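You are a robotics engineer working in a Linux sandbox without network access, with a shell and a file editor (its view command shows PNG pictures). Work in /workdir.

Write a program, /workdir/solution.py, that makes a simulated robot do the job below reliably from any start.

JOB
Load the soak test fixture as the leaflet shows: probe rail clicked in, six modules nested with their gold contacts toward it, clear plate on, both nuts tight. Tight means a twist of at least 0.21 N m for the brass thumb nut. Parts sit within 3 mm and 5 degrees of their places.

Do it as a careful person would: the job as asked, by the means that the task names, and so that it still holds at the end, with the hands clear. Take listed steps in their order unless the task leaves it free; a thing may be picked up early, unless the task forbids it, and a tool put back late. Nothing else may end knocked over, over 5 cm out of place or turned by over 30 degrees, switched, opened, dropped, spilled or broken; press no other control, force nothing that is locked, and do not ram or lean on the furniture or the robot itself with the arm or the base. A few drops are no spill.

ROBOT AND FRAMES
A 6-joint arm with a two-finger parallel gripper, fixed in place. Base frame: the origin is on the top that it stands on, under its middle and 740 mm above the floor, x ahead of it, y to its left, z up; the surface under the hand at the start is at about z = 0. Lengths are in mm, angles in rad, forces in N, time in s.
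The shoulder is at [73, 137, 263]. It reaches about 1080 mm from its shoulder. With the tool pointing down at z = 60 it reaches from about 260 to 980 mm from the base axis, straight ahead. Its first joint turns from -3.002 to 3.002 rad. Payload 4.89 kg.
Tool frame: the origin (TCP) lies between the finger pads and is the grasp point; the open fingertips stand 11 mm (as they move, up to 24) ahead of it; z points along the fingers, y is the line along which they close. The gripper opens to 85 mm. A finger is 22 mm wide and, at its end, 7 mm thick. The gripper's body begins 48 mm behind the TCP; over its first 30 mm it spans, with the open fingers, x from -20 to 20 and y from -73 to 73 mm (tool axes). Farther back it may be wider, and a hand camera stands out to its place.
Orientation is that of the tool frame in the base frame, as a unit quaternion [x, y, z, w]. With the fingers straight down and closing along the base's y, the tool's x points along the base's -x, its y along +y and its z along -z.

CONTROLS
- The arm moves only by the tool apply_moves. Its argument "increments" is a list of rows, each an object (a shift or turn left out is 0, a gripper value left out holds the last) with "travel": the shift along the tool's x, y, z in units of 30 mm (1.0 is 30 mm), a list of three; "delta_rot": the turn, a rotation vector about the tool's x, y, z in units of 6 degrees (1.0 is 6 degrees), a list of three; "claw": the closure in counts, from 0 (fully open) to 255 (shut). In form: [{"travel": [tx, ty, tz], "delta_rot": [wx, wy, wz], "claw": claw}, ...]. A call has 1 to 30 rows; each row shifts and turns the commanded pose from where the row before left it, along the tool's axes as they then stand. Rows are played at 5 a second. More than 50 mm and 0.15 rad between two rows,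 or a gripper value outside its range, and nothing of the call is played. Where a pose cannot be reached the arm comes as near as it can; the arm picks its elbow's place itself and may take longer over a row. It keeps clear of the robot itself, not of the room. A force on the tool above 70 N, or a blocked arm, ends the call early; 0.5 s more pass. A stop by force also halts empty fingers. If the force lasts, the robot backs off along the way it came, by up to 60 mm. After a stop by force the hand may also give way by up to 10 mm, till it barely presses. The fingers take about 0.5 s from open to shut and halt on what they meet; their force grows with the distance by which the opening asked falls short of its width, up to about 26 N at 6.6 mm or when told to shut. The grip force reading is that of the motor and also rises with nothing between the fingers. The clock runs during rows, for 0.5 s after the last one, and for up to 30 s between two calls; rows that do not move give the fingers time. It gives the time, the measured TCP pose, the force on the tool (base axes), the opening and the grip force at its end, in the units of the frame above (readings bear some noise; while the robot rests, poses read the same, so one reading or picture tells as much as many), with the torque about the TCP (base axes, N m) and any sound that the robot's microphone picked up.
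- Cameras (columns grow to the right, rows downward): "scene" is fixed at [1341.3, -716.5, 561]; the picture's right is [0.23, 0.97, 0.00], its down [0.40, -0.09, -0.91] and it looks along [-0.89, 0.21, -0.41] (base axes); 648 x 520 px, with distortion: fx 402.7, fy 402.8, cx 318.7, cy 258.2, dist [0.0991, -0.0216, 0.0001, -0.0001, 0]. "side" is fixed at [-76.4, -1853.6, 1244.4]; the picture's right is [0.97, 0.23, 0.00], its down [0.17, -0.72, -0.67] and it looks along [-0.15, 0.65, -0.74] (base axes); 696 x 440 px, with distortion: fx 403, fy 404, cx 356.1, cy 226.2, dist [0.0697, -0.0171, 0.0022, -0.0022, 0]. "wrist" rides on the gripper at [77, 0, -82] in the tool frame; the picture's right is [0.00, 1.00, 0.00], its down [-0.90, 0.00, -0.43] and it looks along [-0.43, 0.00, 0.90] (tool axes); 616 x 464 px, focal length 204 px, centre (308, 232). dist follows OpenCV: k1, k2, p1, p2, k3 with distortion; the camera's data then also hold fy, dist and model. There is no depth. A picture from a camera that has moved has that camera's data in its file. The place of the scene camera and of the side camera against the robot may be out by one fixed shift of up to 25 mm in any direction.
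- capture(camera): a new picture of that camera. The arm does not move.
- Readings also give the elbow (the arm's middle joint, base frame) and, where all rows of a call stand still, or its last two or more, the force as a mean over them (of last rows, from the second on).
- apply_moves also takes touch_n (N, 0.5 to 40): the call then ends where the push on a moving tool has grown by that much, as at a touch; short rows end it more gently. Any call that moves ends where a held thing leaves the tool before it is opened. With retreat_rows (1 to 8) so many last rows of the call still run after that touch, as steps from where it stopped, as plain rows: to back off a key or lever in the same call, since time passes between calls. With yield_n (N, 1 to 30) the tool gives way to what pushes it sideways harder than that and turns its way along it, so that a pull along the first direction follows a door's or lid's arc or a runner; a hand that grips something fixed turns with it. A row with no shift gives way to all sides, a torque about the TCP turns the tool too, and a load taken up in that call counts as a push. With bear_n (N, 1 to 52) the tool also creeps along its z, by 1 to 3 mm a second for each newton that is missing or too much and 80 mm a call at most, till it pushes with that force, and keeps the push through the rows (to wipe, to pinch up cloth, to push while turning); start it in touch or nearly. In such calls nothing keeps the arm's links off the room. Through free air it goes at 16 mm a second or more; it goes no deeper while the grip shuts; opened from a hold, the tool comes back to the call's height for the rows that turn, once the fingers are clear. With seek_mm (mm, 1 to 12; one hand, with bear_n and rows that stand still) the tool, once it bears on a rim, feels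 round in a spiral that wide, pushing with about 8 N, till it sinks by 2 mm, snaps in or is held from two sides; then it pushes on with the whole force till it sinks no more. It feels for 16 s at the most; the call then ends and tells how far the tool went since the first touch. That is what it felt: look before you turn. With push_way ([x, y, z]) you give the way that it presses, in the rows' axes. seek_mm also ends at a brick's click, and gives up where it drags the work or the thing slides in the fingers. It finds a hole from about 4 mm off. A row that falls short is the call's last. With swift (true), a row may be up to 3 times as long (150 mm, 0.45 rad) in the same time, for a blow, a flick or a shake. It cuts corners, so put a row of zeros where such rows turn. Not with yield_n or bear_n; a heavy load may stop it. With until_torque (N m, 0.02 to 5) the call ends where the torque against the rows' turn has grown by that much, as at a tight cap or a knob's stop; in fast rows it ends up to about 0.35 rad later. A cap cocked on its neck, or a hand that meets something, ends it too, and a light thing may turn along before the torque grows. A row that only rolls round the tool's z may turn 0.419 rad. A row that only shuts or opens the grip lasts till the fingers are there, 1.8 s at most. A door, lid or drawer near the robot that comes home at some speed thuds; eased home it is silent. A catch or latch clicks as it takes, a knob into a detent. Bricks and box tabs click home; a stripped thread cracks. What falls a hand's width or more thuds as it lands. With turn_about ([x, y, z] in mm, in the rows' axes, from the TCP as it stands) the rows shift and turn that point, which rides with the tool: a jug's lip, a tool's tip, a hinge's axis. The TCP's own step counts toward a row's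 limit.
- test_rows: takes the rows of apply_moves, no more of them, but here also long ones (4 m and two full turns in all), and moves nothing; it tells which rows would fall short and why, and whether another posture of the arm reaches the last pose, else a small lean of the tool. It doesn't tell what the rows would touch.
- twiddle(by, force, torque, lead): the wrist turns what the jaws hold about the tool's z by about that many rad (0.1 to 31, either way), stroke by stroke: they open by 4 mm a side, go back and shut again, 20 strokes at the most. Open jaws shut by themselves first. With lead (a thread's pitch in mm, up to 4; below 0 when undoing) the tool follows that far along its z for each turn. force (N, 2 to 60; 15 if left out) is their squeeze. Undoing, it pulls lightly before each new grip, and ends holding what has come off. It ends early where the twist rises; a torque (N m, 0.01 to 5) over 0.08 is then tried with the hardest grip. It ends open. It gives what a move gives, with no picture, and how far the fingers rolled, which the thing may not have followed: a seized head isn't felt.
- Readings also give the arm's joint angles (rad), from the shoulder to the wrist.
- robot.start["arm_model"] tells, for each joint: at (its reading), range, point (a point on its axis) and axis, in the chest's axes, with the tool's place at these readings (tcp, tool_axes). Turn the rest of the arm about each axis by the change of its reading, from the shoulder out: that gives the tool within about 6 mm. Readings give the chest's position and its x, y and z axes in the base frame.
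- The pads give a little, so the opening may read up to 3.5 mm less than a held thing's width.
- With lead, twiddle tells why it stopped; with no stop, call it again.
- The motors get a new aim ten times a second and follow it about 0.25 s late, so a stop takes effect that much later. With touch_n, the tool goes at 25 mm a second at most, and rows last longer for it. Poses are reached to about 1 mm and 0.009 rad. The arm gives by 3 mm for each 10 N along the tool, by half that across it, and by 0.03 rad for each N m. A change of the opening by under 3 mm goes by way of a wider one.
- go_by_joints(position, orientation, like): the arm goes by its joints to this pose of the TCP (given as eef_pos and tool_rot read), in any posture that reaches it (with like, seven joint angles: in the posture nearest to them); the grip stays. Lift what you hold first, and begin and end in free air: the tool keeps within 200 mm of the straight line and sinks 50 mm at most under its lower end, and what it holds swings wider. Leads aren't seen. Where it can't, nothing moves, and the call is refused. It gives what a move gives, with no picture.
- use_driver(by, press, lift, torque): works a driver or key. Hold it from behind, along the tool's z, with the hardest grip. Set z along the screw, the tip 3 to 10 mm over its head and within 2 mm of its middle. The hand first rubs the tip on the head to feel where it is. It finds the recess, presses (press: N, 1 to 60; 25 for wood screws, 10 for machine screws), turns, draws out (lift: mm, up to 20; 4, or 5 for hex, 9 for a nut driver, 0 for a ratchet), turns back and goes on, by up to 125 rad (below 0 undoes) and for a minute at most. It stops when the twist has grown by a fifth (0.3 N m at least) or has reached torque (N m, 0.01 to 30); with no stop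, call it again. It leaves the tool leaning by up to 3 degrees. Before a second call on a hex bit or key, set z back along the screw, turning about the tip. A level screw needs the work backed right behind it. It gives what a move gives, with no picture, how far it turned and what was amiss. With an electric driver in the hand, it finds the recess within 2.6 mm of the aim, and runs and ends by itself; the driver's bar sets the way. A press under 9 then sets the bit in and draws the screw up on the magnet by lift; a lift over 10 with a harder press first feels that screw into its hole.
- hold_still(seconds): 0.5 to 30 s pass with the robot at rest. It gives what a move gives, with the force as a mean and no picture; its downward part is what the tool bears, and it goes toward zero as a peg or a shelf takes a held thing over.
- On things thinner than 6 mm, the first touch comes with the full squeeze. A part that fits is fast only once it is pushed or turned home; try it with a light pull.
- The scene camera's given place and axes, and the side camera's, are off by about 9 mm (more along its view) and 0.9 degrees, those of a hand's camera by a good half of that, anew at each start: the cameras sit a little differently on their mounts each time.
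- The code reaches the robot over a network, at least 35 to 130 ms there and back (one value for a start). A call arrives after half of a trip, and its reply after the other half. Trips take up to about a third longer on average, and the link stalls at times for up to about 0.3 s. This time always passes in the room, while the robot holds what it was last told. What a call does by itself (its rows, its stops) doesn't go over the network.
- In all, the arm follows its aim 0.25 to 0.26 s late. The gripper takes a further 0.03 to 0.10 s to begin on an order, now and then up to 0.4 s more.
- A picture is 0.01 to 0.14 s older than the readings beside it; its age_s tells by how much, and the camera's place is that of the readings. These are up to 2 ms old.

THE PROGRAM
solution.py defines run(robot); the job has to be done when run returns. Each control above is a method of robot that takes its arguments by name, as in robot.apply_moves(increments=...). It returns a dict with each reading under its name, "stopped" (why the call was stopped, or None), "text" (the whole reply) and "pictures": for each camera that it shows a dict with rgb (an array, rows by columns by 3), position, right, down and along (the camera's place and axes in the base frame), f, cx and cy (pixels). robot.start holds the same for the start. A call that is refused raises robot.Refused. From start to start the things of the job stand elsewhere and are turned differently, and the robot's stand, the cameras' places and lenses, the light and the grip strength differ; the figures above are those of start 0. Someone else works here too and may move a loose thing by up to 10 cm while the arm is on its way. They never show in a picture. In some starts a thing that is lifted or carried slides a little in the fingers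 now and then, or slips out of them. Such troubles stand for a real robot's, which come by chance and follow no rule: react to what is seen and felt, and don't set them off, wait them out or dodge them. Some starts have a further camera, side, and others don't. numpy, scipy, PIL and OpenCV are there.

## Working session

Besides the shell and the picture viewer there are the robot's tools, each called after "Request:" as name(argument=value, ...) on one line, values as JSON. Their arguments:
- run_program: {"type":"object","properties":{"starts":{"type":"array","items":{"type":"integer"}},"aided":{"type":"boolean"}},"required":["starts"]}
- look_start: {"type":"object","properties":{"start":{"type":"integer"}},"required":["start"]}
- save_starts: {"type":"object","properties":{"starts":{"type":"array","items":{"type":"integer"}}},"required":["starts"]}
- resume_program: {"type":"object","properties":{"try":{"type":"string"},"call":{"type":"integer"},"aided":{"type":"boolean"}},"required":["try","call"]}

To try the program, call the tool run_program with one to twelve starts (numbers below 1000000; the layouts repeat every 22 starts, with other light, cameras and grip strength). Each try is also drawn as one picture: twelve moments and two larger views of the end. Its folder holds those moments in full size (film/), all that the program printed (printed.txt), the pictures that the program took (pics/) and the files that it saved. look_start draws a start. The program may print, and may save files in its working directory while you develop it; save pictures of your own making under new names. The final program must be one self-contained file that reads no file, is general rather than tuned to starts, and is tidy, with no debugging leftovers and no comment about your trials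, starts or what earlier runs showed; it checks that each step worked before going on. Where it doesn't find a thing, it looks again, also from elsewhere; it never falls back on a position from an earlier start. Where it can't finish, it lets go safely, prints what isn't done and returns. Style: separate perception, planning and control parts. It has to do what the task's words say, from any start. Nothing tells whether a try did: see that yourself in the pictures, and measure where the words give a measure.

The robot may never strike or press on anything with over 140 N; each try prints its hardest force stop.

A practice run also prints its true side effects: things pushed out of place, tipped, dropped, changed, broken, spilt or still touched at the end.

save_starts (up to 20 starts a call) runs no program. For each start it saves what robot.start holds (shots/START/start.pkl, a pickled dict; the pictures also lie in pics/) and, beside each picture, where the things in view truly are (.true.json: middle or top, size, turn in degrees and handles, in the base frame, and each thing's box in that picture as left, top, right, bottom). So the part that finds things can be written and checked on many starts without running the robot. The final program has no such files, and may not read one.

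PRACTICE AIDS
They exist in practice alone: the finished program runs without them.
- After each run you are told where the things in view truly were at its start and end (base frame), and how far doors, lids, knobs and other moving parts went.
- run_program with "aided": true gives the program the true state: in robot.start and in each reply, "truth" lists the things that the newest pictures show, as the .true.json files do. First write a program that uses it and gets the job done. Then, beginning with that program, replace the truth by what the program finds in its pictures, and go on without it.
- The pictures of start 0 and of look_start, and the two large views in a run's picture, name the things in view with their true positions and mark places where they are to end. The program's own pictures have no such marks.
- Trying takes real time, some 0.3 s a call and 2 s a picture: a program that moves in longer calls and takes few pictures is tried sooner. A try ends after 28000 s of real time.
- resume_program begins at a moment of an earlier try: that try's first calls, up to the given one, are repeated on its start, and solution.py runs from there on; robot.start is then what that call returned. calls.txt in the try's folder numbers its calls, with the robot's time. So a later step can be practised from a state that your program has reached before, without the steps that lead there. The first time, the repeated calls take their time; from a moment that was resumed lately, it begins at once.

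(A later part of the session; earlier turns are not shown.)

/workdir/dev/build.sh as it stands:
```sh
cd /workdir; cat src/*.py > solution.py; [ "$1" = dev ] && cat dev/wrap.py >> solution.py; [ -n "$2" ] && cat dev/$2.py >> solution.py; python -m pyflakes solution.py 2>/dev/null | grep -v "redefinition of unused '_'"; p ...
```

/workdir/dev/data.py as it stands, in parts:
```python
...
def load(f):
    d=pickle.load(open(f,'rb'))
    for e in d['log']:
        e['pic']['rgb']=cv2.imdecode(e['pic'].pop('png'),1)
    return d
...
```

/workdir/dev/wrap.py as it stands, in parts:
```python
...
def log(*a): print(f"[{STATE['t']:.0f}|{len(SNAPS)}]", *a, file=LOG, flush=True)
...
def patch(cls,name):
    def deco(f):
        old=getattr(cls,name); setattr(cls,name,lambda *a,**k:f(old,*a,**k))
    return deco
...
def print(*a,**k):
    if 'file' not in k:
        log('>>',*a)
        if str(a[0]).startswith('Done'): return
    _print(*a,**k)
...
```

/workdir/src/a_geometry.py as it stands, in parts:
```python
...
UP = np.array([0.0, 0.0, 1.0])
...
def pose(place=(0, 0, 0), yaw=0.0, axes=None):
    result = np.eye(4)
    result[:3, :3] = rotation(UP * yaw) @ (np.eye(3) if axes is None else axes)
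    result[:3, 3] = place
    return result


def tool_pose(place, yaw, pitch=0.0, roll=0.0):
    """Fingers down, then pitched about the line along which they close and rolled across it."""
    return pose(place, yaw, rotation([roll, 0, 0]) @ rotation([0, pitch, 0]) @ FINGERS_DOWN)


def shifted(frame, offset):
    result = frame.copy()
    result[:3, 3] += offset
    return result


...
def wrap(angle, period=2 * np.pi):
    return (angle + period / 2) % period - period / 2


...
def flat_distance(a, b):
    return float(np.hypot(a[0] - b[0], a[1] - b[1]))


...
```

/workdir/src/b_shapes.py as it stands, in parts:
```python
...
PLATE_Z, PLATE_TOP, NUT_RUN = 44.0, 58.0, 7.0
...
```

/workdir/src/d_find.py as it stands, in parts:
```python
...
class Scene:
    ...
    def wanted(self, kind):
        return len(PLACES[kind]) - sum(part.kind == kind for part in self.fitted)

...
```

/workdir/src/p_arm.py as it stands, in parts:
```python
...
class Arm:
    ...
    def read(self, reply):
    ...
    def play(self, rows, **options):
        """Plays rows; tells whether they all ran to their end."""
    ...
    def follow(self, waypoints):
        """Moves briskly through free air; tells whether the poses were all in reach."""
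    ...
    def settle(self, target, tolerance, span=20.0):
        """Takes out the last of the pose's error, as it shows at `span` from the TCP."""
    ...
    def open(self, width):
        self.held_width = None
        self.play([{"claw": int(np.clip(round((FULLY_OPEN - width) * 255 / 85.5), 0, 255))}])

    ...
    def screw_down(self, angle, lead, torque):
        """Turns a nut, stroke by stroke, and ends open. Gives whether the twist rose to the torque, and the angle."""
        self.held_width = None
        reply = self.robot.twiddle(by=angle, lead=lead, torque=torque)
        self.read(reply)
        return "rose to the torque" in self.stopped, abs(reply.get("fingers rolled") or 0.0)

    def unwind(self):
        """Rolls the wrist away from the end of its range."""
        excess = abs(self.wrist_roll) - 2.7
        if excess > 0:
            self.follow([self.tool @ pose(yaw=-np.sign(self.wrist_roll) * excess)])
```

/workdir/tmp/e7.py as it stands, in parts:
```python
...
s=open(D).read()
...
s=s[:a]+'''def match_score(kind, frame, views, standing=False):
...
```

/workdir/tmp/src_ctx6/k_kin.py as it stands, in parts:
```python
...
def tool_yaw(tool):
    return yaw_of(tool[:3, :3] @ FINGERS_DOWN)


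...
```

```bash
cd /workdir; for f in runs/038_start*; do echo $f; grep "   tw \|EXP \|LIMIT\|  grip" $f/log.txt | cut -c1-600; done; grep -h EXPTEXT runs/038_start108/log.txt | head -1
```

```text
runs/038_start108
[145|24]   grip 15.8 20.5 F [-0.2 -0.3  1.4] 
[212|32]   grip 27.5 19.6 F [ 0.  -0.1  0.3] 
[285|33]    tw 15 0.3 (False, 14.992) z 88.6 [-0.1 -0.   0.1]
[337|33]    tw 15 0.3 (False, 14.992) z 87.2 [-0.  -0.1  0. ]
[393|33]    tw 11.5 0.3 (True, 10.175) z 85.8 [ 0.1 -0.3 -0.1]
[417|33]    tw 3 0.25 (False, 3.002) z 85.9 [-0.2 -0.   0.2]
[428|33]    tw 3 0.25 (True, 0.035) z 86.0 [-0.2 -0.2  0.1]
[730|33] EXP 8 F1.5 T0.04 F1.5 T0.04
[730|33] EXP 15 T0.04 T0.75 F1.5 F1.5
[730|33] EXP 25 T1.03 F1.5 T0.04 T0.04
[730|33] EXP 60 F1.5 T0.02 F1.5 T1.03
[769|40]   grip 27.4 19.8 F [0.  0.2 0.5] 
[830|41]    tw 15 0.3 (False, 14.992) z 88.0 [-0.2 -0.1  0.1]
[887|41]    tw 15 0.3 (False, 14.992) z 86.4 [-0.  -0.1  0. ]
[944|41]    tw 11.5 0.3 (False, 11.484) z 83.5 [-0.1  0.2  0.1]
[970|41]    tw 3 0.25 (False, 3.002) z 84.6 [-0.  -0.1  0.1]
[991|41]    tw 3 0.25 (True, 1.047) z 84.3 [-0.1  0.2  0. ]
[1259|41] EXP 8 T1.19 T1.08 T0.0 F1.5
[1259|41] EXP 15 F1.5 T0.0 T1.03 T0.04
[1259|41] EXP 25 T0.04 F1.5 F1.5 F1.5
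[1259|41] EXP 60 T0.0 T0.04 T0.04 T0.04
runs/038_start135
[106|19]   grip 16.1 22.5 F [0.4 0.  1.8] 
[174|27]   grip 27.3 23.0 F [ 0.1  0.1 -0.1] 
[242|28]    tw 15 0.3 (False, 14.992) z 88.7 [ 0.1  0.1 -0.2]
[301|28]    tw 15 0.3 (False, 14.992) z 87.2 [-0.2 -0.2 -0.2]
[349|28]    tw 11.5 0.3 (False, 11.484) z 84.2 [-0.1  0.   0.3]
[367|28]    tw 3 0.25 (True, 0.297) z 84.5 [-0.   0.1 -0.1]
[678|28] EXP 8 T1.03 T0.04 F1.5 T0.04
[678|28] EXP 15 T0.79 F1.5 T0.04 T1.03
[678|28] EXP 25 T0.02 F1.5 T0.04 F1.5
[678|28] EXP 60 F1.5 T0.66 F1.5 T0.04
[721|35]   grip 27.5 23.2 F [-0.1 -0.1  0.3] 
[784|36]    tw 15 0.3 (False, 14.992) z 89.3 [0.  0.  0.2]
[843|36]    tw 15 0.3 (False, 14.992) z 86.4 [ 0.   0.1 -0.2]
[890|36]    tw 11.5 0.3 (False, 11.484) z 83.3 [ 0.2 -0.  -0. ]
[916|36]    tw 3 0.25 (False, 3.002) z 84.8 [ 0.1 -0.1  0.1]
[948|36]    tw 3 0.25 (False, 3.002) z 84.2 [-0.   0.  -0.1]
[996|36]    tw 3 0.24 (True, 2.321) z 83.6 [ 0.  -0.2  0.1]
[1218|36] EXP 8 F1.5 T0.02 T0.04 T0.04
[1218|36] EXP 15 T0.02 F1.5 F1.5 T0.04
[1218|36] EXP 25 F1.5 T0.04 T0.04 F1.5
[1218|36] EXP 60 T0.04 F1.5 F1.5 T0.04
runs/038_start138
[110|19]   grip 16.0 25.9 F [0.5 0.1 0.9] 
[188|27]   grip 28.0 25.9 F [-0.   0.1  0.3] 
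[251|28]    tw 15 0.3 (False, 14.992) z 88.3 [ 0.2 -0.1  0.4]
[308|28]    tw 15 0.3 (False, 14.992) z 88.6 [ 0.3  0.1 -0.2]
[357|28]    tw 11.5 0.3 (False, 11.484) z 86.9 [ 0.1 -0.  -0. ]
[370|28]    tw 3 0.25 (True, 0.506) z 86.5 [ 0.  -0.   0.2]
[519|28]    LIMIT t: 519.2 | eef_pos: [363.9, -274.8, 84.0] | tool_rot: [0.918, 0.396, 0.005, 0.001] | ft_force: [-0.5, 0.9, 0.8] | ft_torque: [-0.06, -0.02, -0.06] | opening: 27.2 | grip_force: 25.5 | joint angles: [-1.075, 0.253, 0.0, 2.412, 2.669, 1.56, 1.253] | elbow: [117.5, -89.9, 673.9] | chest position: [0.1, -0.0, 263.1] | chest axes: [[1.0, 0.0, 0.0], [0.0, 1.0, 0.0], [0.0, 0.0, 1.0]] | stops so far: 1, the hardest at 70 N | stopped: the force on the tool passed its limit at 70 N (the readings are from after the stop); the commanded pose is now the measured one | fingers rolled: 0.0 
[585|28] EXP 8 F1.5 T0.45 T0.04 T0.54
[585|28] EXP 15 T0.04 F1.5 T0.38 T0.04
[585|28] EXP 25 F1.5 T0.02 F0.0the force on the tool passed its limit at 70 N (the readings F1.5
[585|28] EXP 60 T0.04 T0.02 T0.0 T0.02
[627|35]   grip 27.9 25.7 F [-0.6  0.1  0.5] 
[694|36]    tw 15 0.3 (False, 14.992) z 91.0 [-0.1 -0.   0.1]
[750|36]    tw 15 0.3 (False, 14.992) z 88.6 [-0.2 -0.1 -0.1]
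[797|36]    tw 11.5 0.3 (False, 11.484) z 86.1 [0.  0.  0.1]
[818|36]    tw 3 0.25 (True, 0.367) z 85.7 [-0.1  0.2 -0. ]
[1070|36] EXP 8 F1.5 F1.5 T0.04 T0.04
[1070|36] EXP 15 T0.04 T0.02 F1.5 T0.04
[1070|36] EXP 25 T0.51 T0.58 T0.04 T0.54
[1070|36] EXP 60 T1.01 T0.54 F1.5 T0.04
runs/038_start141
[103|19]   grip 16.0 28.3 F [0.  0.3 1.9] 
[173|27]   grip 28.1 28.2 F [0.1 0.  0.3] 
[234|28]    tw 15 0.3 (False, 14.992) z 88.1 [0.  0.2 0. ]
[291|28]    tw 15 0.3 (False, 14.992) z 86.8 [ 0.  -0.1  0.1]
[352|28]    tw 11.5 0.3 (False, 11.484) z 85.9 [-0.  -0.1  0.2]
[363|28]    tw 3 0.25 (True, 0.035) z 85.9 [0.1 0.  0.1]
[579|28] EXP 8 T0.02 T1.36 T0.02 T0.02
[579|28] EXP 15 T0.04 T1.03 T0.02 T0.73
[579|28] EXP 25 T0.38 T0.04 T0.66 T0.04
[579|28] EXP 60 T0.04 T0.73 T0.02 T0.02
[608|35]   grip 27.6 28.7 F [-0.3  0.1  0.4] 
[669|36]    tw 15 0.3 (False, 14.992) z 89.5 [ 0.2 -0.1  0.2]
[727|36]    tw 15 0.3 (False, 14.992) z 85.9 [0.1 0.  0.1]
[770|36]    tw 11.5 0.3 (True, 8.273) z 85.7 [0.1 0.1 0.3]
[780|36]    tw 3 0.25 (False, 3.002) z 85.7 [0.1 0.1 0.3]
[797|36]    tw 3 0.25 (True, 0.035) z 86.4 [ 0.1 -0.2  0.1]
[1049|36] EXP 8 T0.02 F1.5 F1.5 T0.02
[1049|36] EXP 15 T0.04 T0.04 T0.02 T0.3
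[1049|36] EXP 25 F1.5 T0.02 F1.5 F1.5
[1049|36] EXP 60 T0.04 T0.0 T0.02 T0.02
[730|33] EXPTEXT t: 729.7 | eef_pos: [416.4, 27.4, 85.9] | tool_rot: [0.788, 0.616, 0.0, -0.003] | ft_force: [-0.1, 0.2, 0.4] | mean force: [0.26, 0.05, 0.09] | ft_torque: [0.0, 0.0, 0.01] | opening: 41.7 | grip_force: 0.0 | joint angles: [-0.309, 0.154, 0.0, 2.548, 2.698, 1.567, 1.506] | elbow: [123.1, -10.7, 681.9] | chest position: [-0.1, 0.1, 263.1] | chest axes: [[1.0, 0.0, 0.0], [0.0, 1.0, 0.0], [0.0, 0.0, 1.0]] | fingers rolled: 1.03 | strokes: 4 | stopped: the twist at the wrist rose to the torque asked for
```

```bash
cd /workdir; cat > dev/nuts.py <<'EOF'

@patch(Job,'install')
def _(old,s,kind):
    if kind in('plate','nut'): old(s,kind)
@patch(Job,'tighten')
def _(old,s,goal):
    r=old(s,goal); A=s.arm; R=A.robot
    def yaw():
        T=[t for t in R.capture(camera='scene').get('truth',[])+R.capture(camera='wrist').get('truth',[]) if 'nut' in t['name']]
        t=min(T,key=lambda t:flat_distance(t['centre'],goal[:3,3])); return t['yaw']
    def tq(n=4):
        v=[]
        for _ in range(n):
            rep=R.apply_moves(increments=[{}]); A.read(rep); v.append(rep['ft_torque'][2])
        return np.array(v)
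    def sweep(step,n):
        A.play([{'claw':255},{},{}]); b=tq(8); log('EXP base',b.round(2).tolist(),'grip',STATE['rep']['grip_force'],A.opening); y0=tool_yaw(A.tool); out=[]
        for k in range(n):
            A.play([{'delta_rot':[0,0,step/np.radians(6)]}]); v=tq(); out.append(f'{np.degrees(wrap(tool_yaw(A.tool)-y0)):.1f}:{v[0]:.2f}/{v.mean():.2f}/{v[-1]:.2f}')
        log('EXP',*out); log('EXP F',A.force,STATE['rep']['ft_torque']); A.open(42); log('EXP yaw',yaw())
    log('EXP yaw',yaw())
    sweep(0.03,12)
    for k in range(3):
        A.play([{'claw':255},{},{}]); y0=tool_yaw(A.tool)
        rep=R.apply_moves(increments=[{'delta_rot':[0,0,0.3]}]*12,until_torque=0.25); A.read(rep); log('EXP until',A.stopped[:80],round(np.degrees(wrap(tool_yaw(A.tool)-y0)),1),rep['ft_torque'],tq().tolist()); A.open(42)
        A.play([{'delta_rot':[0,0,np.degrees(wrap(tool_yaw(A.tool)-y0))/6/4]}]*4)
    log('EXP yaw',yaw())
    sweep(-0.03,14)
    sweep(0.04,24)
    A.unwind()
    return r
EOF
bash dev/build.sh dev nuts
```

```text
2179 solution.py
```

Request:
run_program(starts=[108,141], aided=true)

```text
start 108: the program ran to its end; ended at 1125 s after 816 calls; force stops 0; side effects: none; picture: runs/039_start108/film.png
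truly, at the start (base frame, mm): silver sensor module middle [891.0, 174.0, 14.0], turned -7.0 degrees; silver sensor module middle [812.0, 305.0, 18.0], turned 110.0 degrees; silver sensor module middle [798.0, 169.0, 14.0], turned -14.0 degrees; silver sensor module middle [674.0, 107.0, 14.0], turned 63.0 degrees; silver sensor module middle [604.0, 449.0, 14.0], turned -24.0 degrees; silver sensor module middle [526.0, 376.0, 14.0], turned 70.0 degrees; clear hold-down plate middle [309.0, -188.0, 19.0], turned -142.0 degrees; white probe rail middle [576.0, -1.0, 13.0], turned -122.0 degrees; brass thumb nut middle [315.0, 174.0, 7.0], turned -166.0 degrees; brass thumb nut middle [536.0, 277.0, 7.0], turned 44.0 degrees; pink antistatic tray middle [739.0, 272.0, 5.0], turned -135.0 degrees; leaflet middle [728.0, -99.0, 133.0], turned -136.0 degrees
truly, at the end (base frame, mm): silver sensor module middle [891.0, 174.0, 14.0], turned -7.0 degrees; silver sensor module middle [812.0, 305.0, 18.0], turned 110.0 degrees; silver sensor module middle [798.0, 169.0, 14.0], turned -14.0 degrees; silver sensor module middle [674.0, 107.0, 14.0], turned 63.0 degrees; silver sensor module middle [604.0, 449.0, 14.0], turned -24.0 degrees; silver sensor module middle [526.0, 376.0, 14.0], turned 70.0 degrees; clear hold-down plate middle [499.0, 109.0, 63.0], turned -135.0 degrees; white probe rail middle [576.0, -1.0, 13.0], turned -122.0 degrees; brass thumb nut middle [581.0, 192.0, 65.0], turned -175.0 degrees; brass thumb nut middle [416.0, 28.0, 65.0], turned 25.0 degrees; leaflet middle [728.0, -99.0, 133.0], turned -136.0 degrees; pink antistatic tray middle [739.0, 272.0, 5.0], turned -135.0 degrees

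start 141: the program ran to its end; ended at 1109 s after 811 calls; force stops 0; side effects: none; picture: runs/039_start141/film.png
truly, at the start (base frame, mm): silver sensor module middle [810.0, -178.0, 14.0], turned 173.0 degrees; silver sensor module middle [817.0, -344.0, 18.0], turned -120.0 degrees; silver sensor module middle [808.0, -266.0, 18.0], turned 177.0 degrees; silver sensor module middle [684.0, -12.0, 14.0], turned -28.0 degrees; silver sensor module middle [726.0, -270.0, 18.0], turned 89.0 degrees; silver sensor module middle [776.0, -497.0, 14.0], turned 11.0 degrees; clear hold-down plate middle [246.0, -239.0, 19.0], turned 100.0 degrees; white probe rail middle [287.0, -434.0, 13.0], turned 178.0 degrees; brass thumb nut middle [558.0, -84.0, 7.0], turned 4.0 degrees; brass thumb nut middle [576.0, -420.0, 7.0], turned 63.0 degrees
truly, at the end (base frame, mm): silver sensor module middle [810.0, -178.0, 14.0], turned 173.0 degrees; silver sensor module middle [817.0, -344.0, 18.0], turned -120.0 degrees; silver sensor module middle [808.0, -266.0, 18.0], turned 177.0 degrees; silver sensor module middle [684.0, -12.0, 14.0], turned -28.0 degrees; silver sensor module middle [726.0, -270.0, 18.0], turned 89.0 degrees; silver sensor module middle [776.0, -497.0, 14.0], turned 11.0 degrees; clear hold-down plate middle [480.0, -274.0, 63.0], turned 180.0 degrees; white probe rail middle [287.0, -434.0, 13.0], turned 178.0 degrees; brass thumb nut middle [596.0, -275.0, 65.0], turned -7.0 degrees; brass thumb nut middle [364.0, -275.0, 65.0], turned 37.0 degrees; leaflet middle [480.0, -579.0, 133.0], turned -180.0 degrees; pink antistatic tray middle [782.0, -321.0, 5.0], turned 177.0 degrees
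```

```bash
cd /workdir; for f in runs/039_start*; do echo $f; grep "   tw \|EXP \|LIMIT\|  grip\|Error" $f/log.txt | cut -c1-700; done
```

```text
runs/039_start108
[113|19]   grip 16.0 19.7 F [-0.2  0.2  1.8] 
[178|27]   grip 27.8 20.1 F [0.1 0.  0.1] 
[255|28]    tw 15 0.3 (False, 14.992) z 87.9 [ 0.1 -0.   0.1]
[307|28]    tw 15 0.3 (False, 14.992) z 86.5 [ 0.3  0.1 -0.1]
[371|28]    tw 11.5 0.3 (True, 10.926) z 84.7 [-0.2  0.1  0. ]
[380|28]    tw 3 0.25 (False, 3.002) z 85.3 [ 0.   0.1 -0.2]
[397|28]    tw 3 0.25 (True, 0.035) z 85.3 [0.1 0.  0. ]
[397|28] EXP yaw 26.0
[404|28] EXP base [-0.04, -0.05, 0.04, 0.06, 0.1, 0.1, 0.05, 0.02] grip 19.7 26.9
[450|28] EXP -1.6:0.13/0.07/0.02 -3.2:0.21/0.15/0.03 -5.1:0.29/0.17/0.04 -6.7:0.16/0.15/0.14 -8.4:0.08/0.10/0.06 -10.2:0.14/0.06/0.06 -12.0:0.08/0.06/0.07 -13.6:0.16/0.12/0.05 -15.5:0.11/0.04/-0.05 -17.1:0.08/0.00/-0.02 -18.8:0.07/0.03/0.00 -20.6:0.01/0.01/-0.02
[450|28] EXP F [ 0.2 -0.2 -4. ] [0.04, 0.03, -0.02]
[452|28] EXP yaw 25.0
[458|28] EXP until stopped in row 8: the torque grew by the amount asked; the commanded pose is now -11.5 [-0.08, -0.01, 0.0] [0.09, 0.07, 0.15, 0.17]
[467|28] EXP until stopped in row 8: the torque grew by the amount asked; the commanded pose is now -11.5 [-0.13, 0.03, 0.08] [0.07, 0.1, -0.02, -0.04]
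[476|28] EXP until stopped in row 8: the torque grew by the amount asked; the commanded pose is now -11.3 [-0.01, -0.04, -0.07] [0.05, 0.1, 0.08, 0.11]
[478|28] EXP yaw 24.0
[486|28] EXP base [-0.07, -0.06, 0.02, -0.11, -0.06, 0.01, -0.01, -0.05] grip 19.9 27.4
[539|28] EXP 2.0:-0.06/-0.05/-0.04 3.5:-0.02/-0.04/0.07 5.4:-0.12/-0.06/-0.01 6.9:-0.13/-0.05/-0.07 8.9:-0.06/-0.00/0.07 10.4:0.00/0.00/0.04 12.1:-0.09/0.00/0.07 14.3:0.03/0.03/0.02 15.6:-0.01/0.03/0.06 17.5:-0.03/0.04/0.10 19.1:0.06/0.08/0.03 20.7:0.05/0.03/0.07 22.7:-0.14/-0.08/-0.06 24.0:-0.16/-0.10/-0.08
[539|28] EXP F [-0.2 -0.2  0.7] [-0.08, -0.08, -0.08]
[540|28] EXP yaw 26.0
[548|28] EXP base [-0.06, 0.03, -0.04, -0.02, -0.05, -0.05, -0.04, -0.03] grip 19.5 27.0
[638|28] EXP -2.0:0.15/0.08/0.07 -4.0:0.18/0.12/0.10 -6.2:0.17/0.14/0.15 -8.8:0.16/0.12/0.06 -10.9:0.19/0.12/0.12 -13.1:0.10/0.10/0.05 -15.5:0.11/0.04/0.03 -17.9:0.09/0.01/-0.04 -20.2:0.12/0.04/-0.01 -22.8:0.08/-0.00/-0.01 -24.8:-0.05/0.03/0.02 -27.3:0.10/0.01/-0.02 -29.4:0.04/-0.01/-0.06 -31.8:0.11/0.01/-0.03 -33.8:0.12/0.07/0.00 -35.9:0.12/0.09/0.08 -38.6:0.10/0.05/0.02 -40.6:0.18/0.15/0.08 -43.1:0.07/0.04/0.02 -45.4:0.09/0.02/-0.03 -47.7:0.14/0.03/0.00 -50.1:0.11/0.04/-0.05 -52.2:0.02/-0.01/0.01 -54.5:-0.05/-0.02/-0.08
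[638|28] EXP F [ 0.1  0.1 -0.3] [0.14, -0.02, -0.08]
[639|28] EXP yaw 24.0
[677|35]   grip 27.3 20.1 F [-0.1  0.1  0.4] 
[745|36]    tw 15 0.3 (False, 14.992) z 90.0 [-0.   0.1 -0.7]
[803|36]    tw 15 0.3 (False, 14.992) z 85.6 [-0.1  0.   0.1]
[849|36]    tw 11.5 0.3 (True, 8.482) z 85.8 [0.5 0.  0. ]
[861|36]    tw 3 0.25 (True, 0.297) z 85.9 [ 0.1 -0.2  0.2]
[861|36] EXP yaw -173.0
[869|36] EXP base [0.04, 0.06, 0.03, 0.03, 0.11, 0.07, 0.12, 0.1] grip 19.7 27.1
[913|36] EXP -1.6:0.18/0.15/0.15 -3.4:0.17/0.12/0.10 -5.0:0.15/0.12/0.09 -6.8:0.14/0.12/0.10 -8.6:0.17/0.11/0.06 -10.1:0.13/0.11/0.04 -11.9:0.13/0.10/0.08 -13.6:0.15/0.08/0.04 -15.6:0.13/0.06/0.03 -17.0:0.07/0.08/0.06 -18.9:0.07/0.04/0.02 -20.6:0.01/-0.01/-0.04
[913|36] EXP F [0.2 0.2 0.5] [0.02, 0.02, -0.04]
[914|36] EXP yaw -174.0
[920|36] EXP until stopped in row 7: the torque grew by the amount asked; the commanded pose is now -9.8 [0.0, 0.01, -0.1] [-0.09, -0.09, -0.05, -0.03]
[929|36] EXP until stopped in row 7: the torque grew by the amount asked; the commanded pose is now -9.9 [0.02, 0.02, -0.09] [-0.07, -0.07, 0.05, -0.07]
[938|36] EXP until stopped in row 7: the torque grew by the amount asked; the commanded pose is now -9.3 [-0.01, 0.03, -0.09] [-0.09, -0.04, 0.07, -0.04]
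[940|36] EXP yaw -174.0
[948|36] EXP base [-0.05, -0.05, -0.08, -0.06, -0.06, -0.04, -0.03, 0.0] grip 19.8 27.9
[1001|36] EXP 1.6:-0.04/-0.05/-0.04 3.2:-0.12/-0.07/-0.07 5.1:-0.13/-0.07/-0.01 6.6:-0.06/-0.04/0.01 8.7:-0.06/-0.04/0.00 10.1:-0.06/-0.05/-0.06 12.0:-0.02/0.00/0.01 13.7:-0.04/-0.00/0.01 15.5:-0.09/-0.06/-0.02 17.1:-0.08/-0.00/0.01 18.9:0.00/-0.01/-0.02 20.5:-0.01/0.03/0.05 22.3:-0.03/-0.00/0.00 23.8:-0.08/-0.05/-0.02
[1001|36] EXP F [-0.1 -0.1  0.4] [0.02, -0.05, -0.02]
[1002|36] EXP yaw -172.0
[1010|36] EXP base [0.02, 0.02, 0.03, 0.01, 0.05, 0.0, 0.01, -0.03] grip 19.9 26.7
[1100|36] EXP -2.3:0.17/0.12/0.08 -4.7:0.13/0.12/0.11 -6.9:0.18/0.13/0.11 -9.3:0.11/0.12/0.13 -11.5:0.11/0.10/0.11 -13.7:0.16/0.10/0.09 -16.1:0.13/0.07/0.01 -18.6:0.14/0.07/0.01 -20.9:0.05/0.03/0.04 -23.2:0.07/0.01/-0.02 -25.5:0.02/-0.04/-0.05 -27.8:-0.04/-0.04/-0.06 -30.2:0.03/-0.01/-0.01 -32.3:0.12/0.12/0.13 -34.2:0.22/0.15/0.11 -36.6:0.17/0.18/0.13 -38.7:0.16/0.12/0.10 -41.3:0.15/0.12/0.12 -43.4:0.13/0.12/0.05 -45.9:0.07/0.07/0.07 -48.1:0.07/0.09/0.09 -50.4:0.13/0.08/0.02 -52.5:0.05/0.05/0.01 -55.1:0.02/0.02/-0.03
[1100|36] EXP F [-0.5  0.6  0.3] [0.03, -0.03, -0.03]
[1101|36] EXP yaw -175.0
runs/039_start141
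[100|19]   grip 15.8 28.7 F [-0.2  0.   0.8] 
[164|27]   grip 28.1 28.9 F [-0.3  0.6  1.2] 
[234|28]    tw 15 0.3 (False, 14.992) z 88.2 [ 0.1 -0.   0. ]
[290|28]    tw 15 0.3 (False, 14.992) z 86.4 [ 0.2 -0.2 -0.1]
[358|28]    tw 11.5 0.3 (True, 10.629) z 83.8 [ 0.2 -0.   0. ]
[368|28]    tw 3 0.25 (True, 0.0) z 83.9 [-0.2  0.1  0.1]
[368|28] EXP yaw 39.0
[376|28] EXP base [0.11, 0.16, 0.07, 0.1, 0.24, 0.01, 0.14, 0.19] grip 28.8 26.9
[422|28] EXP -1.5:0.15/0.17/0.18 -3.5:0.16/0.15/0.16 -5.2:0.16/0.15/0.16 -6.9:0.24/0.18/0.10 -8.7:0.20/0.12/0.02 -10.5:0.17/0.14/0.16 -12.0:0.17/0.09/0.05 -14.1:0.20/0.10/0.09 -15.4:0.10/0.07/0.04 -17.5:0.13/0.03/0.05 -19.1:0.04/-0.04/-0.17 -20.6:0.12/-0.01/-0.08
[422|28] EXP F [-0.3  0.2  0.2] [0.03, -0.21, -0.08]
[423|28] EXP yaw 37.0
[430|28] EXP until stopped in row 7: the torque grew by the amount asked; the commanded pose is now -9.8 [0.06, 0.04, -0.11] [-0.1, -0.02, 0.08, 0.05]
[439|28] EXP until stopped in row 7: the torque grew by the amount asked; the commanded pose is now -9.7 [0.05, 0.04, -0.15] [-0.14, -0.01, 0.07, 0.1]
[447|28] EXP until stopped in row 7: the torque grew by the amount asked; the commanded pose is now -9.1 [-0.01, -0.05, -0.17] [-0.05, -0.05, -0.07, -0.06]
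[450|28] EXP yaw 37.0
[458|28] EXP base [-0.06, -0.09, -0.07, -0.16, -0.05, -0.17, 0.0, -0.14] grip 28.9 27.3
[512|28] EXP 2.1:-0.01/-0.03/0.03 3.6:-0.26/-0.13/-0.12 5.4:0.01/0.00/-0.06 7.1:-0.15/-0.12/-0.08 9.0:-0.10/-0.07/0.05 10.5:-0.14/-0.08/-0.05 12.5:-0.05/0.03/0.11 14.2:-0.03/0.04/0.03 15.9:-0.06/-0.01/-0.02 17.7:0.01/0.08/0.08 19.5:0.11/0.13/0.10 21.2:0.08/0.13/0.15 22.8:0.02/0.06/0.05 24.5:-0.16/-0.06/0.06
[512|28] EXP F [ 0.1 -0.3  0.5] [-0.06, -0.01, 0.06]
[513|28] EXP yaw 40.0
[521|28] EXP base [-0.08, -0.05, -0.07, -0.02, -0.01, 0.06, 0.09, 0.09] grip 28.5 26.6
[613|28] EXP -2.0:0.11/0.10/0.06 -4.4:0.32/0.21/0.24 -6.6:0.21/0.16/0.19 -9.1:0.22/0.09/0.02 -11.1:0.20/0.10/0.04 -13.6:0.06/0.11/0.18 -16.0:0.10/0.04/-0.08 -18.4:0.15/0.04/0.04 -20.6:0.04/-0.01/-0.08 -22.9:0.05/0.00/0.05 -25.2:-0.11/-0.07/-0.07 -27.7:-0.16/-0.11/-0.05 -29.9:0.03/-0.04/-0.10 -31.9:0.15/0.16/0.14 -34.0:0.29/0.20/0.28 -36.2:0.25/0.19/0.18 -38.5:0.16/0.13/0.11 -40.9:0.12/0.11/0.08 -43.1:0.20/0.14/0.07 -45.9:0.08/0.11/0.04 -48.0:0.14/0.11/0.13 -50.4:0.14/0.04/-0.04 -52.6:0.08/-0.04/-0.12 -55.1:0.01/-0.10/-0.13
[613|28] EXP F [0.1 0.2 0.4] [0.07, 0.03, -0.13]
[614|28] EXP yaw 37.0
[654|35]   grip 27.0 28.9 F [-0.2  0.2 -0.1] 
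[715|36]    tw 15 0.3 (False, 14.992) z 89.4 [-0.   0.1  0.1]
[773|36]    tw 15 0.3 (False, 14.992) z 85.9 [-0.   0.   0.2]
[817|36]    tw 11.5 0.3 (True, 7.924) z 86.3 [0.1 0.1 0.4]
[840|36]    tw 3 0.25 (True, 1.571) z 85.9 [ 0.1 -0.1  0. ]
[840|36] EXP yaw -5.0
[848|36] EXP base [0.08, 0.13, 0.07, 0.18, 0.19, 0.19, 0.09, 0.12] grip 29.1 27.2
[894|36] EXP -1.7:0.22/0.19/0.18 -3.2:0.17/0.18/0.21 -5.1:0.19/0.11/0.10 -6.8:0.18/0.11/0.04 -8.5:0.17/0.12/0.08 -10.3:0.17/0.10/0.03 -12.2:0.17/0.11/0.09 -13.6:0.05/0.00/-0.03 -15.6:0.03/-0.01/-0.07 -17.4:0.16/0.01/-0.11 -19.2:0.02/0.02/-0.01 -20.8:0.03/0.00/0.04
[894|36] EXP F [-0.5  0.4  0.3] [-0.06, 0.13, 0.04]
[895|36] EXP yaw -7.0
[901|36] EXP until stopped in row 6: the torque grew by the amount asked; the commanded pose is now -8.1 [0.0, 0.02, -0.07] [0.0, -0.07, 0.01, 0.05]
[910|36] EXP until stopped in row 6: the torque grew by the amount asked; the commanded pose is now -8.1 [0.05, 0.03, -0.1] [-0.08, -0.02, 0.02, -0.01]
[918|36] EXP until stopped in row 6: the torque grew by the amount asked; the commanded pose is now -8.0 [-0.02, -0.04, -0.1] [-0.01, 0.0, 0.01, 0.01]
[920|36] EXP yaw -7.0
[928|36] EXP base [-0.08, -0.12, -0.13, -0.11, -0.07, -0.01, -0.02, -0.08] grip 28.9 27.6
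[983|36] EXP 1.9:-0.20/-0.09/-0.05 3.7:-0.16/-0.09/-0.07 5.4:-0.14/-0.10/-0.09 7.1:-0.17/-0.12/-0.12 9.0:-0.12/-0.03/-0.01 10.6:-0.12/-0.06/0.01 12.4:-0.12/-0.06/0.01 13.9:-0.08/-0.05/-0.03 15.6:-0.11/-0.04/-0.06 17.3:-0.07/-0.03/0.04 19.2:-0.04/0.02/0.08 21.2:0.07/0.09/0.07 22.8:0.09/0.12/0.11 24.5:0.05/0.07/0.10
[983|36] EXP F [-0.2  0.   0.3] [-0.01, -0.09, 0.1]
[984|36] EXP yaw -4.0
[991|36] EXP base [-0.04, 0.08, 0.09, 0.09, 0.14, 0.1, 0.14, 0.13] grip 28.6 27.2
[1083|36] EXP -2.3:0.19/0.15/0.11 -4.9:0.20/0.15/0.06 -7.3:0.17/0.11/0.09 -9.2:0.16/0.11/0.14 -11.8:0.13/0.08/0.08 -14.2:0.14/0.08/-0.01 -16.2:0.13/0.07/-0.01 -18.6:0.14/0.05/0.06 -20.8:0.06/0.03/-0.03 -23.2:0.01/-0.04/-0.07 -25.7:-0.05/-0.08/-0.04 -27.7:0.03/0.00/-0.04 -30.1:0.12/0.09/0.09 -32.2:0.23/0.18/0.12 -34.4:0.22/0.16/0.13 -36.7:0.16/0.10/0.07 -39.2:0.16/0.14/0.12 -41.6:0.12/0.05/-0.02 -43.6:0.14/0.10/0.08 -46.2:0.08/0.02/0.01 -48.3:0.10/0.07/0.04 -50.5:0.04/0.03/-0.02 -53.3:0.07/0.00/-0.02 -55.3:0.05/-0.06/-0.12
[1083|36] EXP F [ 0.3 -0.2 -0.2] [0.02, 0.17, -0.12]
[1085|36] EXP yaw -7.0
```

```bash
cd /workdir; cat > dev/nuts.py <<'EOF'

@patch(Job,'install')
def _(old,s,kind):
    if kind=='plate' or (kind=='nut' and s.scene.wanted('nut')==2): old(s,kind)
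@patch(Job,'tighten')
def _(old,s,goal):
    A=s.arm; R=A.robot; part=s.load; s.load=s.held=None; s.scene.fitted.append(part); part.frame=shifted(goal,-UP*NUT_RUN)
    def nut():
        T=[t for t in R.capture(camera='wrist').get('truth',[]) if 'nut' in t['name']]
        return min(T,key=lambda t:flat_distance(t['centre'],goal[:3,3]))
    log('EXP',nut())
    low=part.frame[:3,3]+UP*(4+23.7)
    for a,h in ((15,5),(15,2),(4,1)):
        A.screw_down(a,1.25,0.3); A.settle(tool_pose(low+UP*h,tool_yaw(A.tool)),1.0); log('EXP yaw',nut()['yaw'],nut()['centre'])
    A.follow([A.tool@pose(yaw=-A.wrist_roll)]); A.settle(tool_pose(low,tool_yaw(A.tool)),0.7); base=A.tool
    def stroke(tq,speed,n):
        A.play([{'claw':255},{}]); y0=tool_yaw(A.tool)
        rep=R.apply_moves(increments=[{'delta_rot':[0,0,speed]}]*n,**({'until_torque':tq} if tq else {})); A.read(rep); st='grew' in A.stopped; rolled=np.degrees(wrap(y0-tool_yaw(A.tool)))
        A.open(40); A.follow([base]); t=nut(); log('EXP',tq,speed,'stop' if st else 'free',f'rolled {rolled:.1f} tq {rep["ft_torque"][2]} yaw',t['yaw'],t['centre'][2]); return st
    for k in range(16):
        if stroke(0.06,0.25,20): break
    for tq in (0.06,0.08,0.08,0.1,0.1,0.12,0.14,0.16,0.18,0.2,0.22,0.24,0.26,0.28,0.3,0.33,0.36,0.4): stroke(tq,0.25,20)
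    for sp,n in ((0.25,20),(1,8),(1,8),(3,4),(3,4),(3,4)): stroke(0,sp,n)
    for k in range(2):
        A.screw_down(3,0,0.5); log('EXP yaw',nut()['yaw'])
    A.unwind()
    return True
EOF
bash dev/build.sh dev nuts
```

```text
2175 solution.py
```

Request:
run_program(starts=[108,141], aided=true)

```text
start 108: the program ran to its end; ended at 616 s after 303 calls; force stops 0; side effects: none; picture: runs/040_start108/film.png
truly, at the start (base frame, mm): silver sensor module middle [891.0, 174.0, 14.0], turned -7.0 degrees; silver sensor module middle [812.0, 305.0, 18.0], turned 110.0 degrees; silver sensor module middle [798.0, 169.0, 14.0], turned -14.0 degrees; silver sensor module middle [674.0, 107.0, 14.0], turned 63.0 degrees; silver sensor module middle [604.0, 449.0, 14.0], turned -24.0 degrees; silver sensor module middle [526.0, 376.0, 14.0], turned 70.0 degrees; clear hold-down plate middle [309.0, -188.0, 19.0], turned -142.0 degrees; white probe rail middle [576.0, -1.0, 13.0], turned -122.0 degrees; brass thumb nut middle [315.0, 174.0, 7.0], turned -166.0 degrees; brass thumb nut middle [536.0, 277.0, 7.0], turned 44.0 degrees; pink antistatic tray middle [739.0, 272.0, 5.0], turned -135.0 degrees; leaflet middle [728.0, -99.0, 133.0], turned -136.0 degrees
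truly, at the end (base frame, mm): silver sensor module middle [891.0, 174.0, 14.0], turned -7.0 degrees; silver sensor module middle [812.0, 305.0, 18.0], turned 110.0 degrees; silver sensor module middle [798.0, 169.0, 14.0], turned -14.0 degrees; silver sensor module middle [674.0, 107.0, 14.0], turned 63.0 degrees; silver sensor module middle [604.0, 449.0, 14.0], turned -24.0 degrees; silver sensor module middle [526.0, 376.0, 14.0], turned 70.0 degrees; clear hold-down plate middle [499.0, 110.0, 63.0], turned -135.0 degrees; white probe rail middle [576.0, -1.0, 13.0], turned -122.0 degrees; brass thumb nut middle [315.0, 174.0, 7.0], turned -166.0 degrees; brass thumb nut middle [416.0, 28.0, 65.0], turned 32.0 degrees; leaflet middle [728.0, -99.0, 133.0], turned -136.0 degrees; pink antistatic tray middle [739.0, 272.0, 5.0], turned -135.0 degrees

start 141: the program ran to its end; ended at 552 s after 305 calls; force stops 1, the hardest at 70 N; side effects: none; picture: runs/040_start141/film.png
truly, at the start (base frame, mm): silver sensor module middle [810.0, -178.0, 14.0], turned 173.0 degrees; silver sensor module middle [817.0, -344.0, 18.0], turned -120.0 degrees; silver sensor module middle [808.0, -266.0, 18.0], turned 177.0 degrees; silver sensor module middle [684.0, -12.0, 14.0], turned -28.0 degrees; silver sensor module middle [726.0, -270.0, 18.0], turned 89.0 degrees; silver sensor module middle [776.0, -497.0, 14.0], turned 11.0 degrees; clear hold-down plate middle [246.0, -239.0, 19.0], turned 100.0 degrees; white probe rail middle [287.0, -434.0, 13.0], turned 178.0 degrees; brass thumb nut middle [558.0, -84.0, 7.0], turned 4.0 degrees; brass thumb nut middle [576.0, -420.0, 7.0], turned 63.0 degrees
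truly, at the end (base frame, mm): silver sensor module middle [810.0, -178.0, 14.0], turned 173.0 degrees; silver sensor module middle [817.0, -344.0, 18.0], turned -120.0 degrees; silver sensor module middle [808.0, -266.0, 18.0], turned 177.0 degrees; silver sensor module middle [684.0, -12.0, 14.0], turned -28.0 degrees; silver sensor module middle [726.0, -270.0, 18.0], turned 89.0 degrees; silver sensor module middle [776.0, -497.0, 14.0], turned 11.0 degrees; clear hold-down plate middle [481.0, -274.0, 63.0], turned 180.0 degrees; white probe rail middle [287.0, -434.0, 13.0], turned 178.0 degrees; brass thumb nut middle [558.0, -84.0, 7.0], turned 4.0 degrees; brass thumb nut middle [364.0, -275.0, 65.0], turned 36.0 degrees; leaflet middle [480.0, -579.0, 133.0], turned -180.0 degrees; pink antistatic tray middle [782.0, -321.0, 5.0], turned 177.0 degrees
```

```bash
cd /workdir; for f in runs/040_start*; do echo $f; grep "   tw \|EXP \|LIMIT\|  grip\|Error" $f/log.txt | cut -c1-500; done
```

```text
runs/040_start108
[119|19]   grip 16.0 19.4 F [-0.2  0.2  1.6] 
[183|27]   grip 26.9 20.0 F [-0.3  0.3  0.3] 
[198|28] EXP {'name': 'brass thumb nut', 'centre': [416.0, 28.0, 72.0], 'size': [28.0, 28.0, 14.0], 'yaw': 59.0, 'tilt': 0, 'foot_top_z': [65.0, 79.0]}
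[255|28]    tw 15 0.3 (False, 14.992) z 88.0 [0.  0.  0.1]
[256|28] EXP yaw -80.0 [416.0, 28.0, 69.0]
[305|28]    tw 15 0.3 (False, 14.992) z 86.8 [-0.2  0.1 -0.5]
[305|28] EXP yaw 141.0 [416.0, 28.0, 66.0]
[331|28]    tw 4 0.3 (False, 3.997) z 85.7 [ 0.4 -0.2 -0.2]
[331|28] EXP yaw -88.0 [416.0, 28.0, 66.0]
[341|28] EXP 0.06 0.25 free rolled 29.8 tq 0.03 yaw -119.0 65.0
[349|28] EXP 0.06 0.25 free rolled 30.1 tq 0.0 yaw -150.0 65.0
[358|28] EXP 0.06 0.25 free rolled 30.2 tq 0.0 yaw 179.0 65.0
[367|28] EXP 0.06 0.25 free rolled 29.8 tq 0.02 yaw 149.0 65.0
[376|28] EXP 0.06 0.25 free rolled 30.1 tq 0.04 yaw 118.0 65.0
[386|28] EXP 0.06 0.25 free rolled 29.8 tq 0.03 yaw 89.0 65.0
[394|28] EXP 0.06 0.25 stop rolled 29.7 tq -0.06 yaw 59.0 65.0
[399|28] EXP 0.06 0.25 stop rolled 1.4 tq 0.01 yaw 57.0 65.0
[403|28] EXP 0.08 0.25 stop rolled 1.4 tq -0.04 yaw 56.0 65.0
[407|28] EXP 0.08 0.25 stop rolled 1.2 tq -0.01 yaw 55.0 65.0
[411|28] EXP 0.1 0.25 stop rolled 2.4 tq -0.02 yaw 53.0 65.0
[416|28] EXP 0.1 0.25 stop rolled 4.4 tq -0.05 yaw 53.0 65.0
[420|28] EXP 0.12 0.25 stop rolled 5.7 tq -0.06 yaw 51.0 65.0
[426|28] EXP 0.14 0.25 stop rolled 8.2 tq -0.06 yaw 49.0 65.0
[433|28] EXP 0.16 0.25 stop rolled 13.4 tq -0.09 yaw 45.0 65.0
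[440|28] EXP 0.18 0.25 stop rolled 13.2 tq -0.14 yaw 45.0 65.0
[447|28] EXP 0.2 0.25 stop rolled 16.7 tq -0.06 yaw 43.0 65.0
[455|28] EXP 0.22 0.25 stop rolled 15.9 tq -0.13 yaw 42.0 65.0
[462|28] EXP 0.24 0.25 stop rolled 16.9 tq -0.03 yaw 42.0 65.0
[470|28] EXP 0.26 0.25 stop rolled 18.5 tq -0.06 yaw 41.0 65.0
[479|28] EXP 0.28 0.25 free rolled 29.8 tq 0.18 yaw 39.0 65.0
[487|28] EXP 0.3 0.25 stop rolled 21.6 tq 0.0 yaw 38.0 65.0
[498|28] EXP 0.33 0.25 free rolled 29.6 tq 0.15 yaw 37.0 65.0
[508|28] EXP 0.36 0.25 free rolled 29.5 tq 0.2 yaw 36.0 65.0
[518|28] EXP 0.4 0.25 free rolled 29.2 tq 0.19 yaw 35.0 65.0
[527|28] EXP 0 0.25 free rolled 29.3 tq 0.27 yaw 35.0 65.0
[533|28] EXP 0 1 free rolled 47.8 tq 0.03 yaw 35.0 65.0
[540|28] EXP 0 1 free rolled 48.2 tq 0.02 yaw 35.0 65.0
[546|28] EXP 0 3 free rolled 71.9 tq 0.1 yaw 33.0 65.0
[552|28] EXP 0 3 free rolled 72.1 tq 0.11 yaw 33.0 65.0
[558|28] EXP 0 3 free rolled 71.8 tq 0.12 yaw 33.0 65.0
[576|28]    tw 3 0.5 (False, 3.002) z 85.1 [-0.1  0.   0.1]
[576|28] EXP yaw 32.0
[593|28]    tw 3 0.5 (False, 3.002) z 84.7 [-0.3 -0.   0.1]
[593|28] EXP yaw 32.0
runs/040_start141
[106|19]   grip 16.0 29.3 F [ 0.3 -0.   0.8] 
[169|27]   grip 28.2 28.3 F [-0.2 -0.1  0.2] 
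[183|28] EXP {'name': 'brass thumb nut', 'centre': [364.0, -275.0, 72.0], 'size': [28.0, 28.0, 14.0], 'yaw': 60.0, 'tilt': 0, 'foot_top_z': [65.0, 79.0]}
[232|28]    tw 15 0.3 (False, 14.992) z 88.7 [ 0.   0.  -0.2]
[233|28] EXP yaw -79.0 [364.0, -275.0, 69.0]
[292|28]    tw 15 0.3 (False, 14.992) z 87.8 [ 0.2 -0.1  0.2]
[292|28] EXP yaw 142.0 [364.0, -275.0, 66.0]
[309|28]    tw 4 0.3 (False, 3.997) z 86.7 [-0.2  0.1 -0.1]
[309|28] EXP yaw -87.0 [364.0, -275.0, 66.0]
[323|28] EXP 0.06 0.25 free rolled 29.7 tq 0.04 yaw -116.0 65.0
[332|28] EXP 0.06 0.25 free rolled 30.1 tq -0.01 yaw -146.0 65.0
[341|28] EXP 0.06 0.25 free rolled 29.6 tq 0.04 yaw -175.0 65.0
[350|28] EXP 0.06 0.25 free rolled 29.9 tq -0.01 yaw 155.0 65.0
[359|28] EXP 0.06 0.25 free rolled 30.1 tq -0.04 yaw 126.0 65.0
[368|28] EXP 0.06 0.25 free rolled 30.0 tq 0.02 yaw 96.0 65.0
[377|28] EXP 0.06 0.25 free rolled 29.7 tq 0.0 yaw 67.0 65.0
[383|28] EXP 0.06 0.25 stop rolled 6.2 tq -0.07 yaw 62.0 65.0
[387|28] EXP 0.06 0.25 stop rolled 1.4 tq -0.02 yaw 60.0 65.0
[391|28] EXP 0.08 0.25 stop rolled 1.4 tq -0.04 yaw 59.0 65.0
[395|28] EXP 0.08 0.25 stop rolled 1.0 tq -0.04 yaw 58.0 65.0
[400|28] EXP 0.1 0.25 stop rolled 2.4 tq -0.07 yaw 56.0 65.0
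[404|28] EXP 0.1 0.25 stop rolled 1.2 tq -0.01 yaw 54.0 65.0
[408|28] EXP 0.12 0.25 stop rolled 3.2 tq -0.07 yaw 51.0 65.0
[412|28] EXP 0.14 0.25 stop rolled 0.7 tq 0.05 yaw 49.0 65.0
[417|28] EXP 0.16 0.25 stop rolled 3.4 tq 0.01 yaw 45.0 65.0
[421|28] EXP 0.18 0.25 stop rolled 0.6 tq -0.13 yaw 44.0 65.0
[426|28] EXP 0.2 0.25 stop rolled 1.2 tq -0.11 yaw 44.0 65.0
[430|28] EXP 0.22 0.25 stop rolled 1.0 tq -0.15 yaw 44.0 65.0
[434|28] EXP 0.24 0.25 stop rolled 2.9 tq -0.04 yaw 43.0 65.0
[439|28] EXP 0.26 0.25 stop rolled 3.2 tq -0.06 yaw 43.0 65.0
[444|28] EXP 0.28 0.25 stop rolled 3.6 tq -0.07 yaw 42.0 65.0
[448|28] EXP 0.3 0.25 stop rolled 4.3 tq -0.01 yaw 42.0 65.0
[454|28] EXP 0.33 0.25 stop rolled 5.7 tq 0.04 yaw 41.0 65.0
[459|28] EXP 0.36 0.25 stop rolled 7.5 tq -0.08 yaw 40.0 65.0
[470|28] EXP 0.4 0.25 free rolled 29.8 tq 0.04 yaw 38.0 65.0
[478|28] EXP 0 0.25 free rolled 30.0 tq 0.06 yaw 38.0 65.0
[484|28] EXP 0 1 free rolled 47.5 tq 0.18 yaw 37.0 65.0
[491|28] EXP 0 1 free rolled 47.6 tq 0.23 yaw 37.0 65.0
[497|28] EXP 0 3 free rolled 71.0 tq 0.41 yaw 37.0 65.0
[504|28] EXP 0 3 free rolled 71.5 tq 0.31 yaw 36.0 65.0
[510|28] EXP 0 3 free rolled 71.2 tq 0.27 yaw 36.0 65.0
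[527|28]    tw 3 0.5 (False, 3.002) z 86.1 [-0.1  0.1  0.3]
[527|28] EXP yaw 36.0
[528|28]    LIMIT t: 528.4 | eef_pos: [364.0, -275.6, 85.5] | tool_rot: [0.833, 0.553, -0.005, 0.0] | ft_force: [-0.3, -0.1, -0.6] | ft_torque: [-0.01, -0.01, 0.01] | opening: 28.6 | grip_force: 0.1 | joint angles: [-1.063, 0.253, 0.0, 2.407, 2.66, 1.58, 0.908] | elbow: [117.8, -91.4, 676.3] | chest position: [-0.0, 0.0, 262.9] | chest axes: [[1.0, 0.0, 0.0], [0.0, 1.0, 0.0], [0.0, 0.0, 1.0]] | stops so far: 1, the hardest at 70 N | stopped: the force on the tool passed its limit at 70 N (the re
[528|28]    tw 3 0.5 (False, 0.0) z 85.5 [-0.3 -0.1 -0.6]
[528|28] EXP yaw 36.0
```

```bash
cd /workdir; cat > tmp/t2.py <<'EOF'
import pickle,glob,sys,numpy as np
for f in sorted(sum([glob.glob(f'/workdir/runs/{b}_start*/data.pkl') for b in sys.argv[1:]],[])):
    d=pickle.load(open(f,'rb')); L=d['log']; out=[]
    for i,e in enumerate(L):
        if 'measure_load' in e['tag'] and e.get('kind')=='nut' and i+1<len(L) and 'confirm' in L[i+1]['tag']:
            p=e['tool'][:3,3]
            def nut(e):
                T=[t for t in e['truth'] if 'nut' in t['name'] and np.hypot(*(np.array(t['centre'][:2])-p[:2]))<15]
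                return T[0] if T else None
            a=nut(e); b=next((nut(x) for x in L[i+1:] if nut(x)),None)
            if a and b: out.append(round((a['yaw']-b['yaw']+180)%360-180))
    g=[l for l in open(f.replace('data.pkl','log.txt')) if '  grip ' in l][-1].split()[3]
    print(f.split('/')[-2],g,out)
EOF
python tmp/t2.py 035 036 039 040
```

```text
035_start102 40.1 [28, 28]
035_start103 25.7 [25, 26]
035_start104 43.3 [27, 25]
035_start105 35.4 [28, 28]
035_start106 30.8 [26, 26]
035_start108 19.9 [23, 23]
035_start109 43.9 [28, 28]
035_start111 35.9 [27, 27]
035_start112 24.8 [19, 22]
035_start117 23.2 [22, 23]
035_start121 44.8 [25, 28]
035_start43 28.8 [23, 25]
036_start132 31.5 [25, 26]
036_start135 22.7 [20, 15]
036_start136 39.2 [26, 26]
036_start137 28.9 [28, 23]
036_start138 26.0 [24, 12]
036_start139 40.7 [27, 28]
036_start140 39.7 [27, 27]
036_start141 29.1 [23, 21]
036_start142 43.9 [27, 28]
036_start144 35.4 [26, 27]
036_start145 31.7 [25, 24]
036_start151 30.5 [26, 25]
039_start108 20.1 [24, 23]
039_start141 28.9 [26, 25]
040_start108 20.0 [24]
040_start141 28.3 [24]
```

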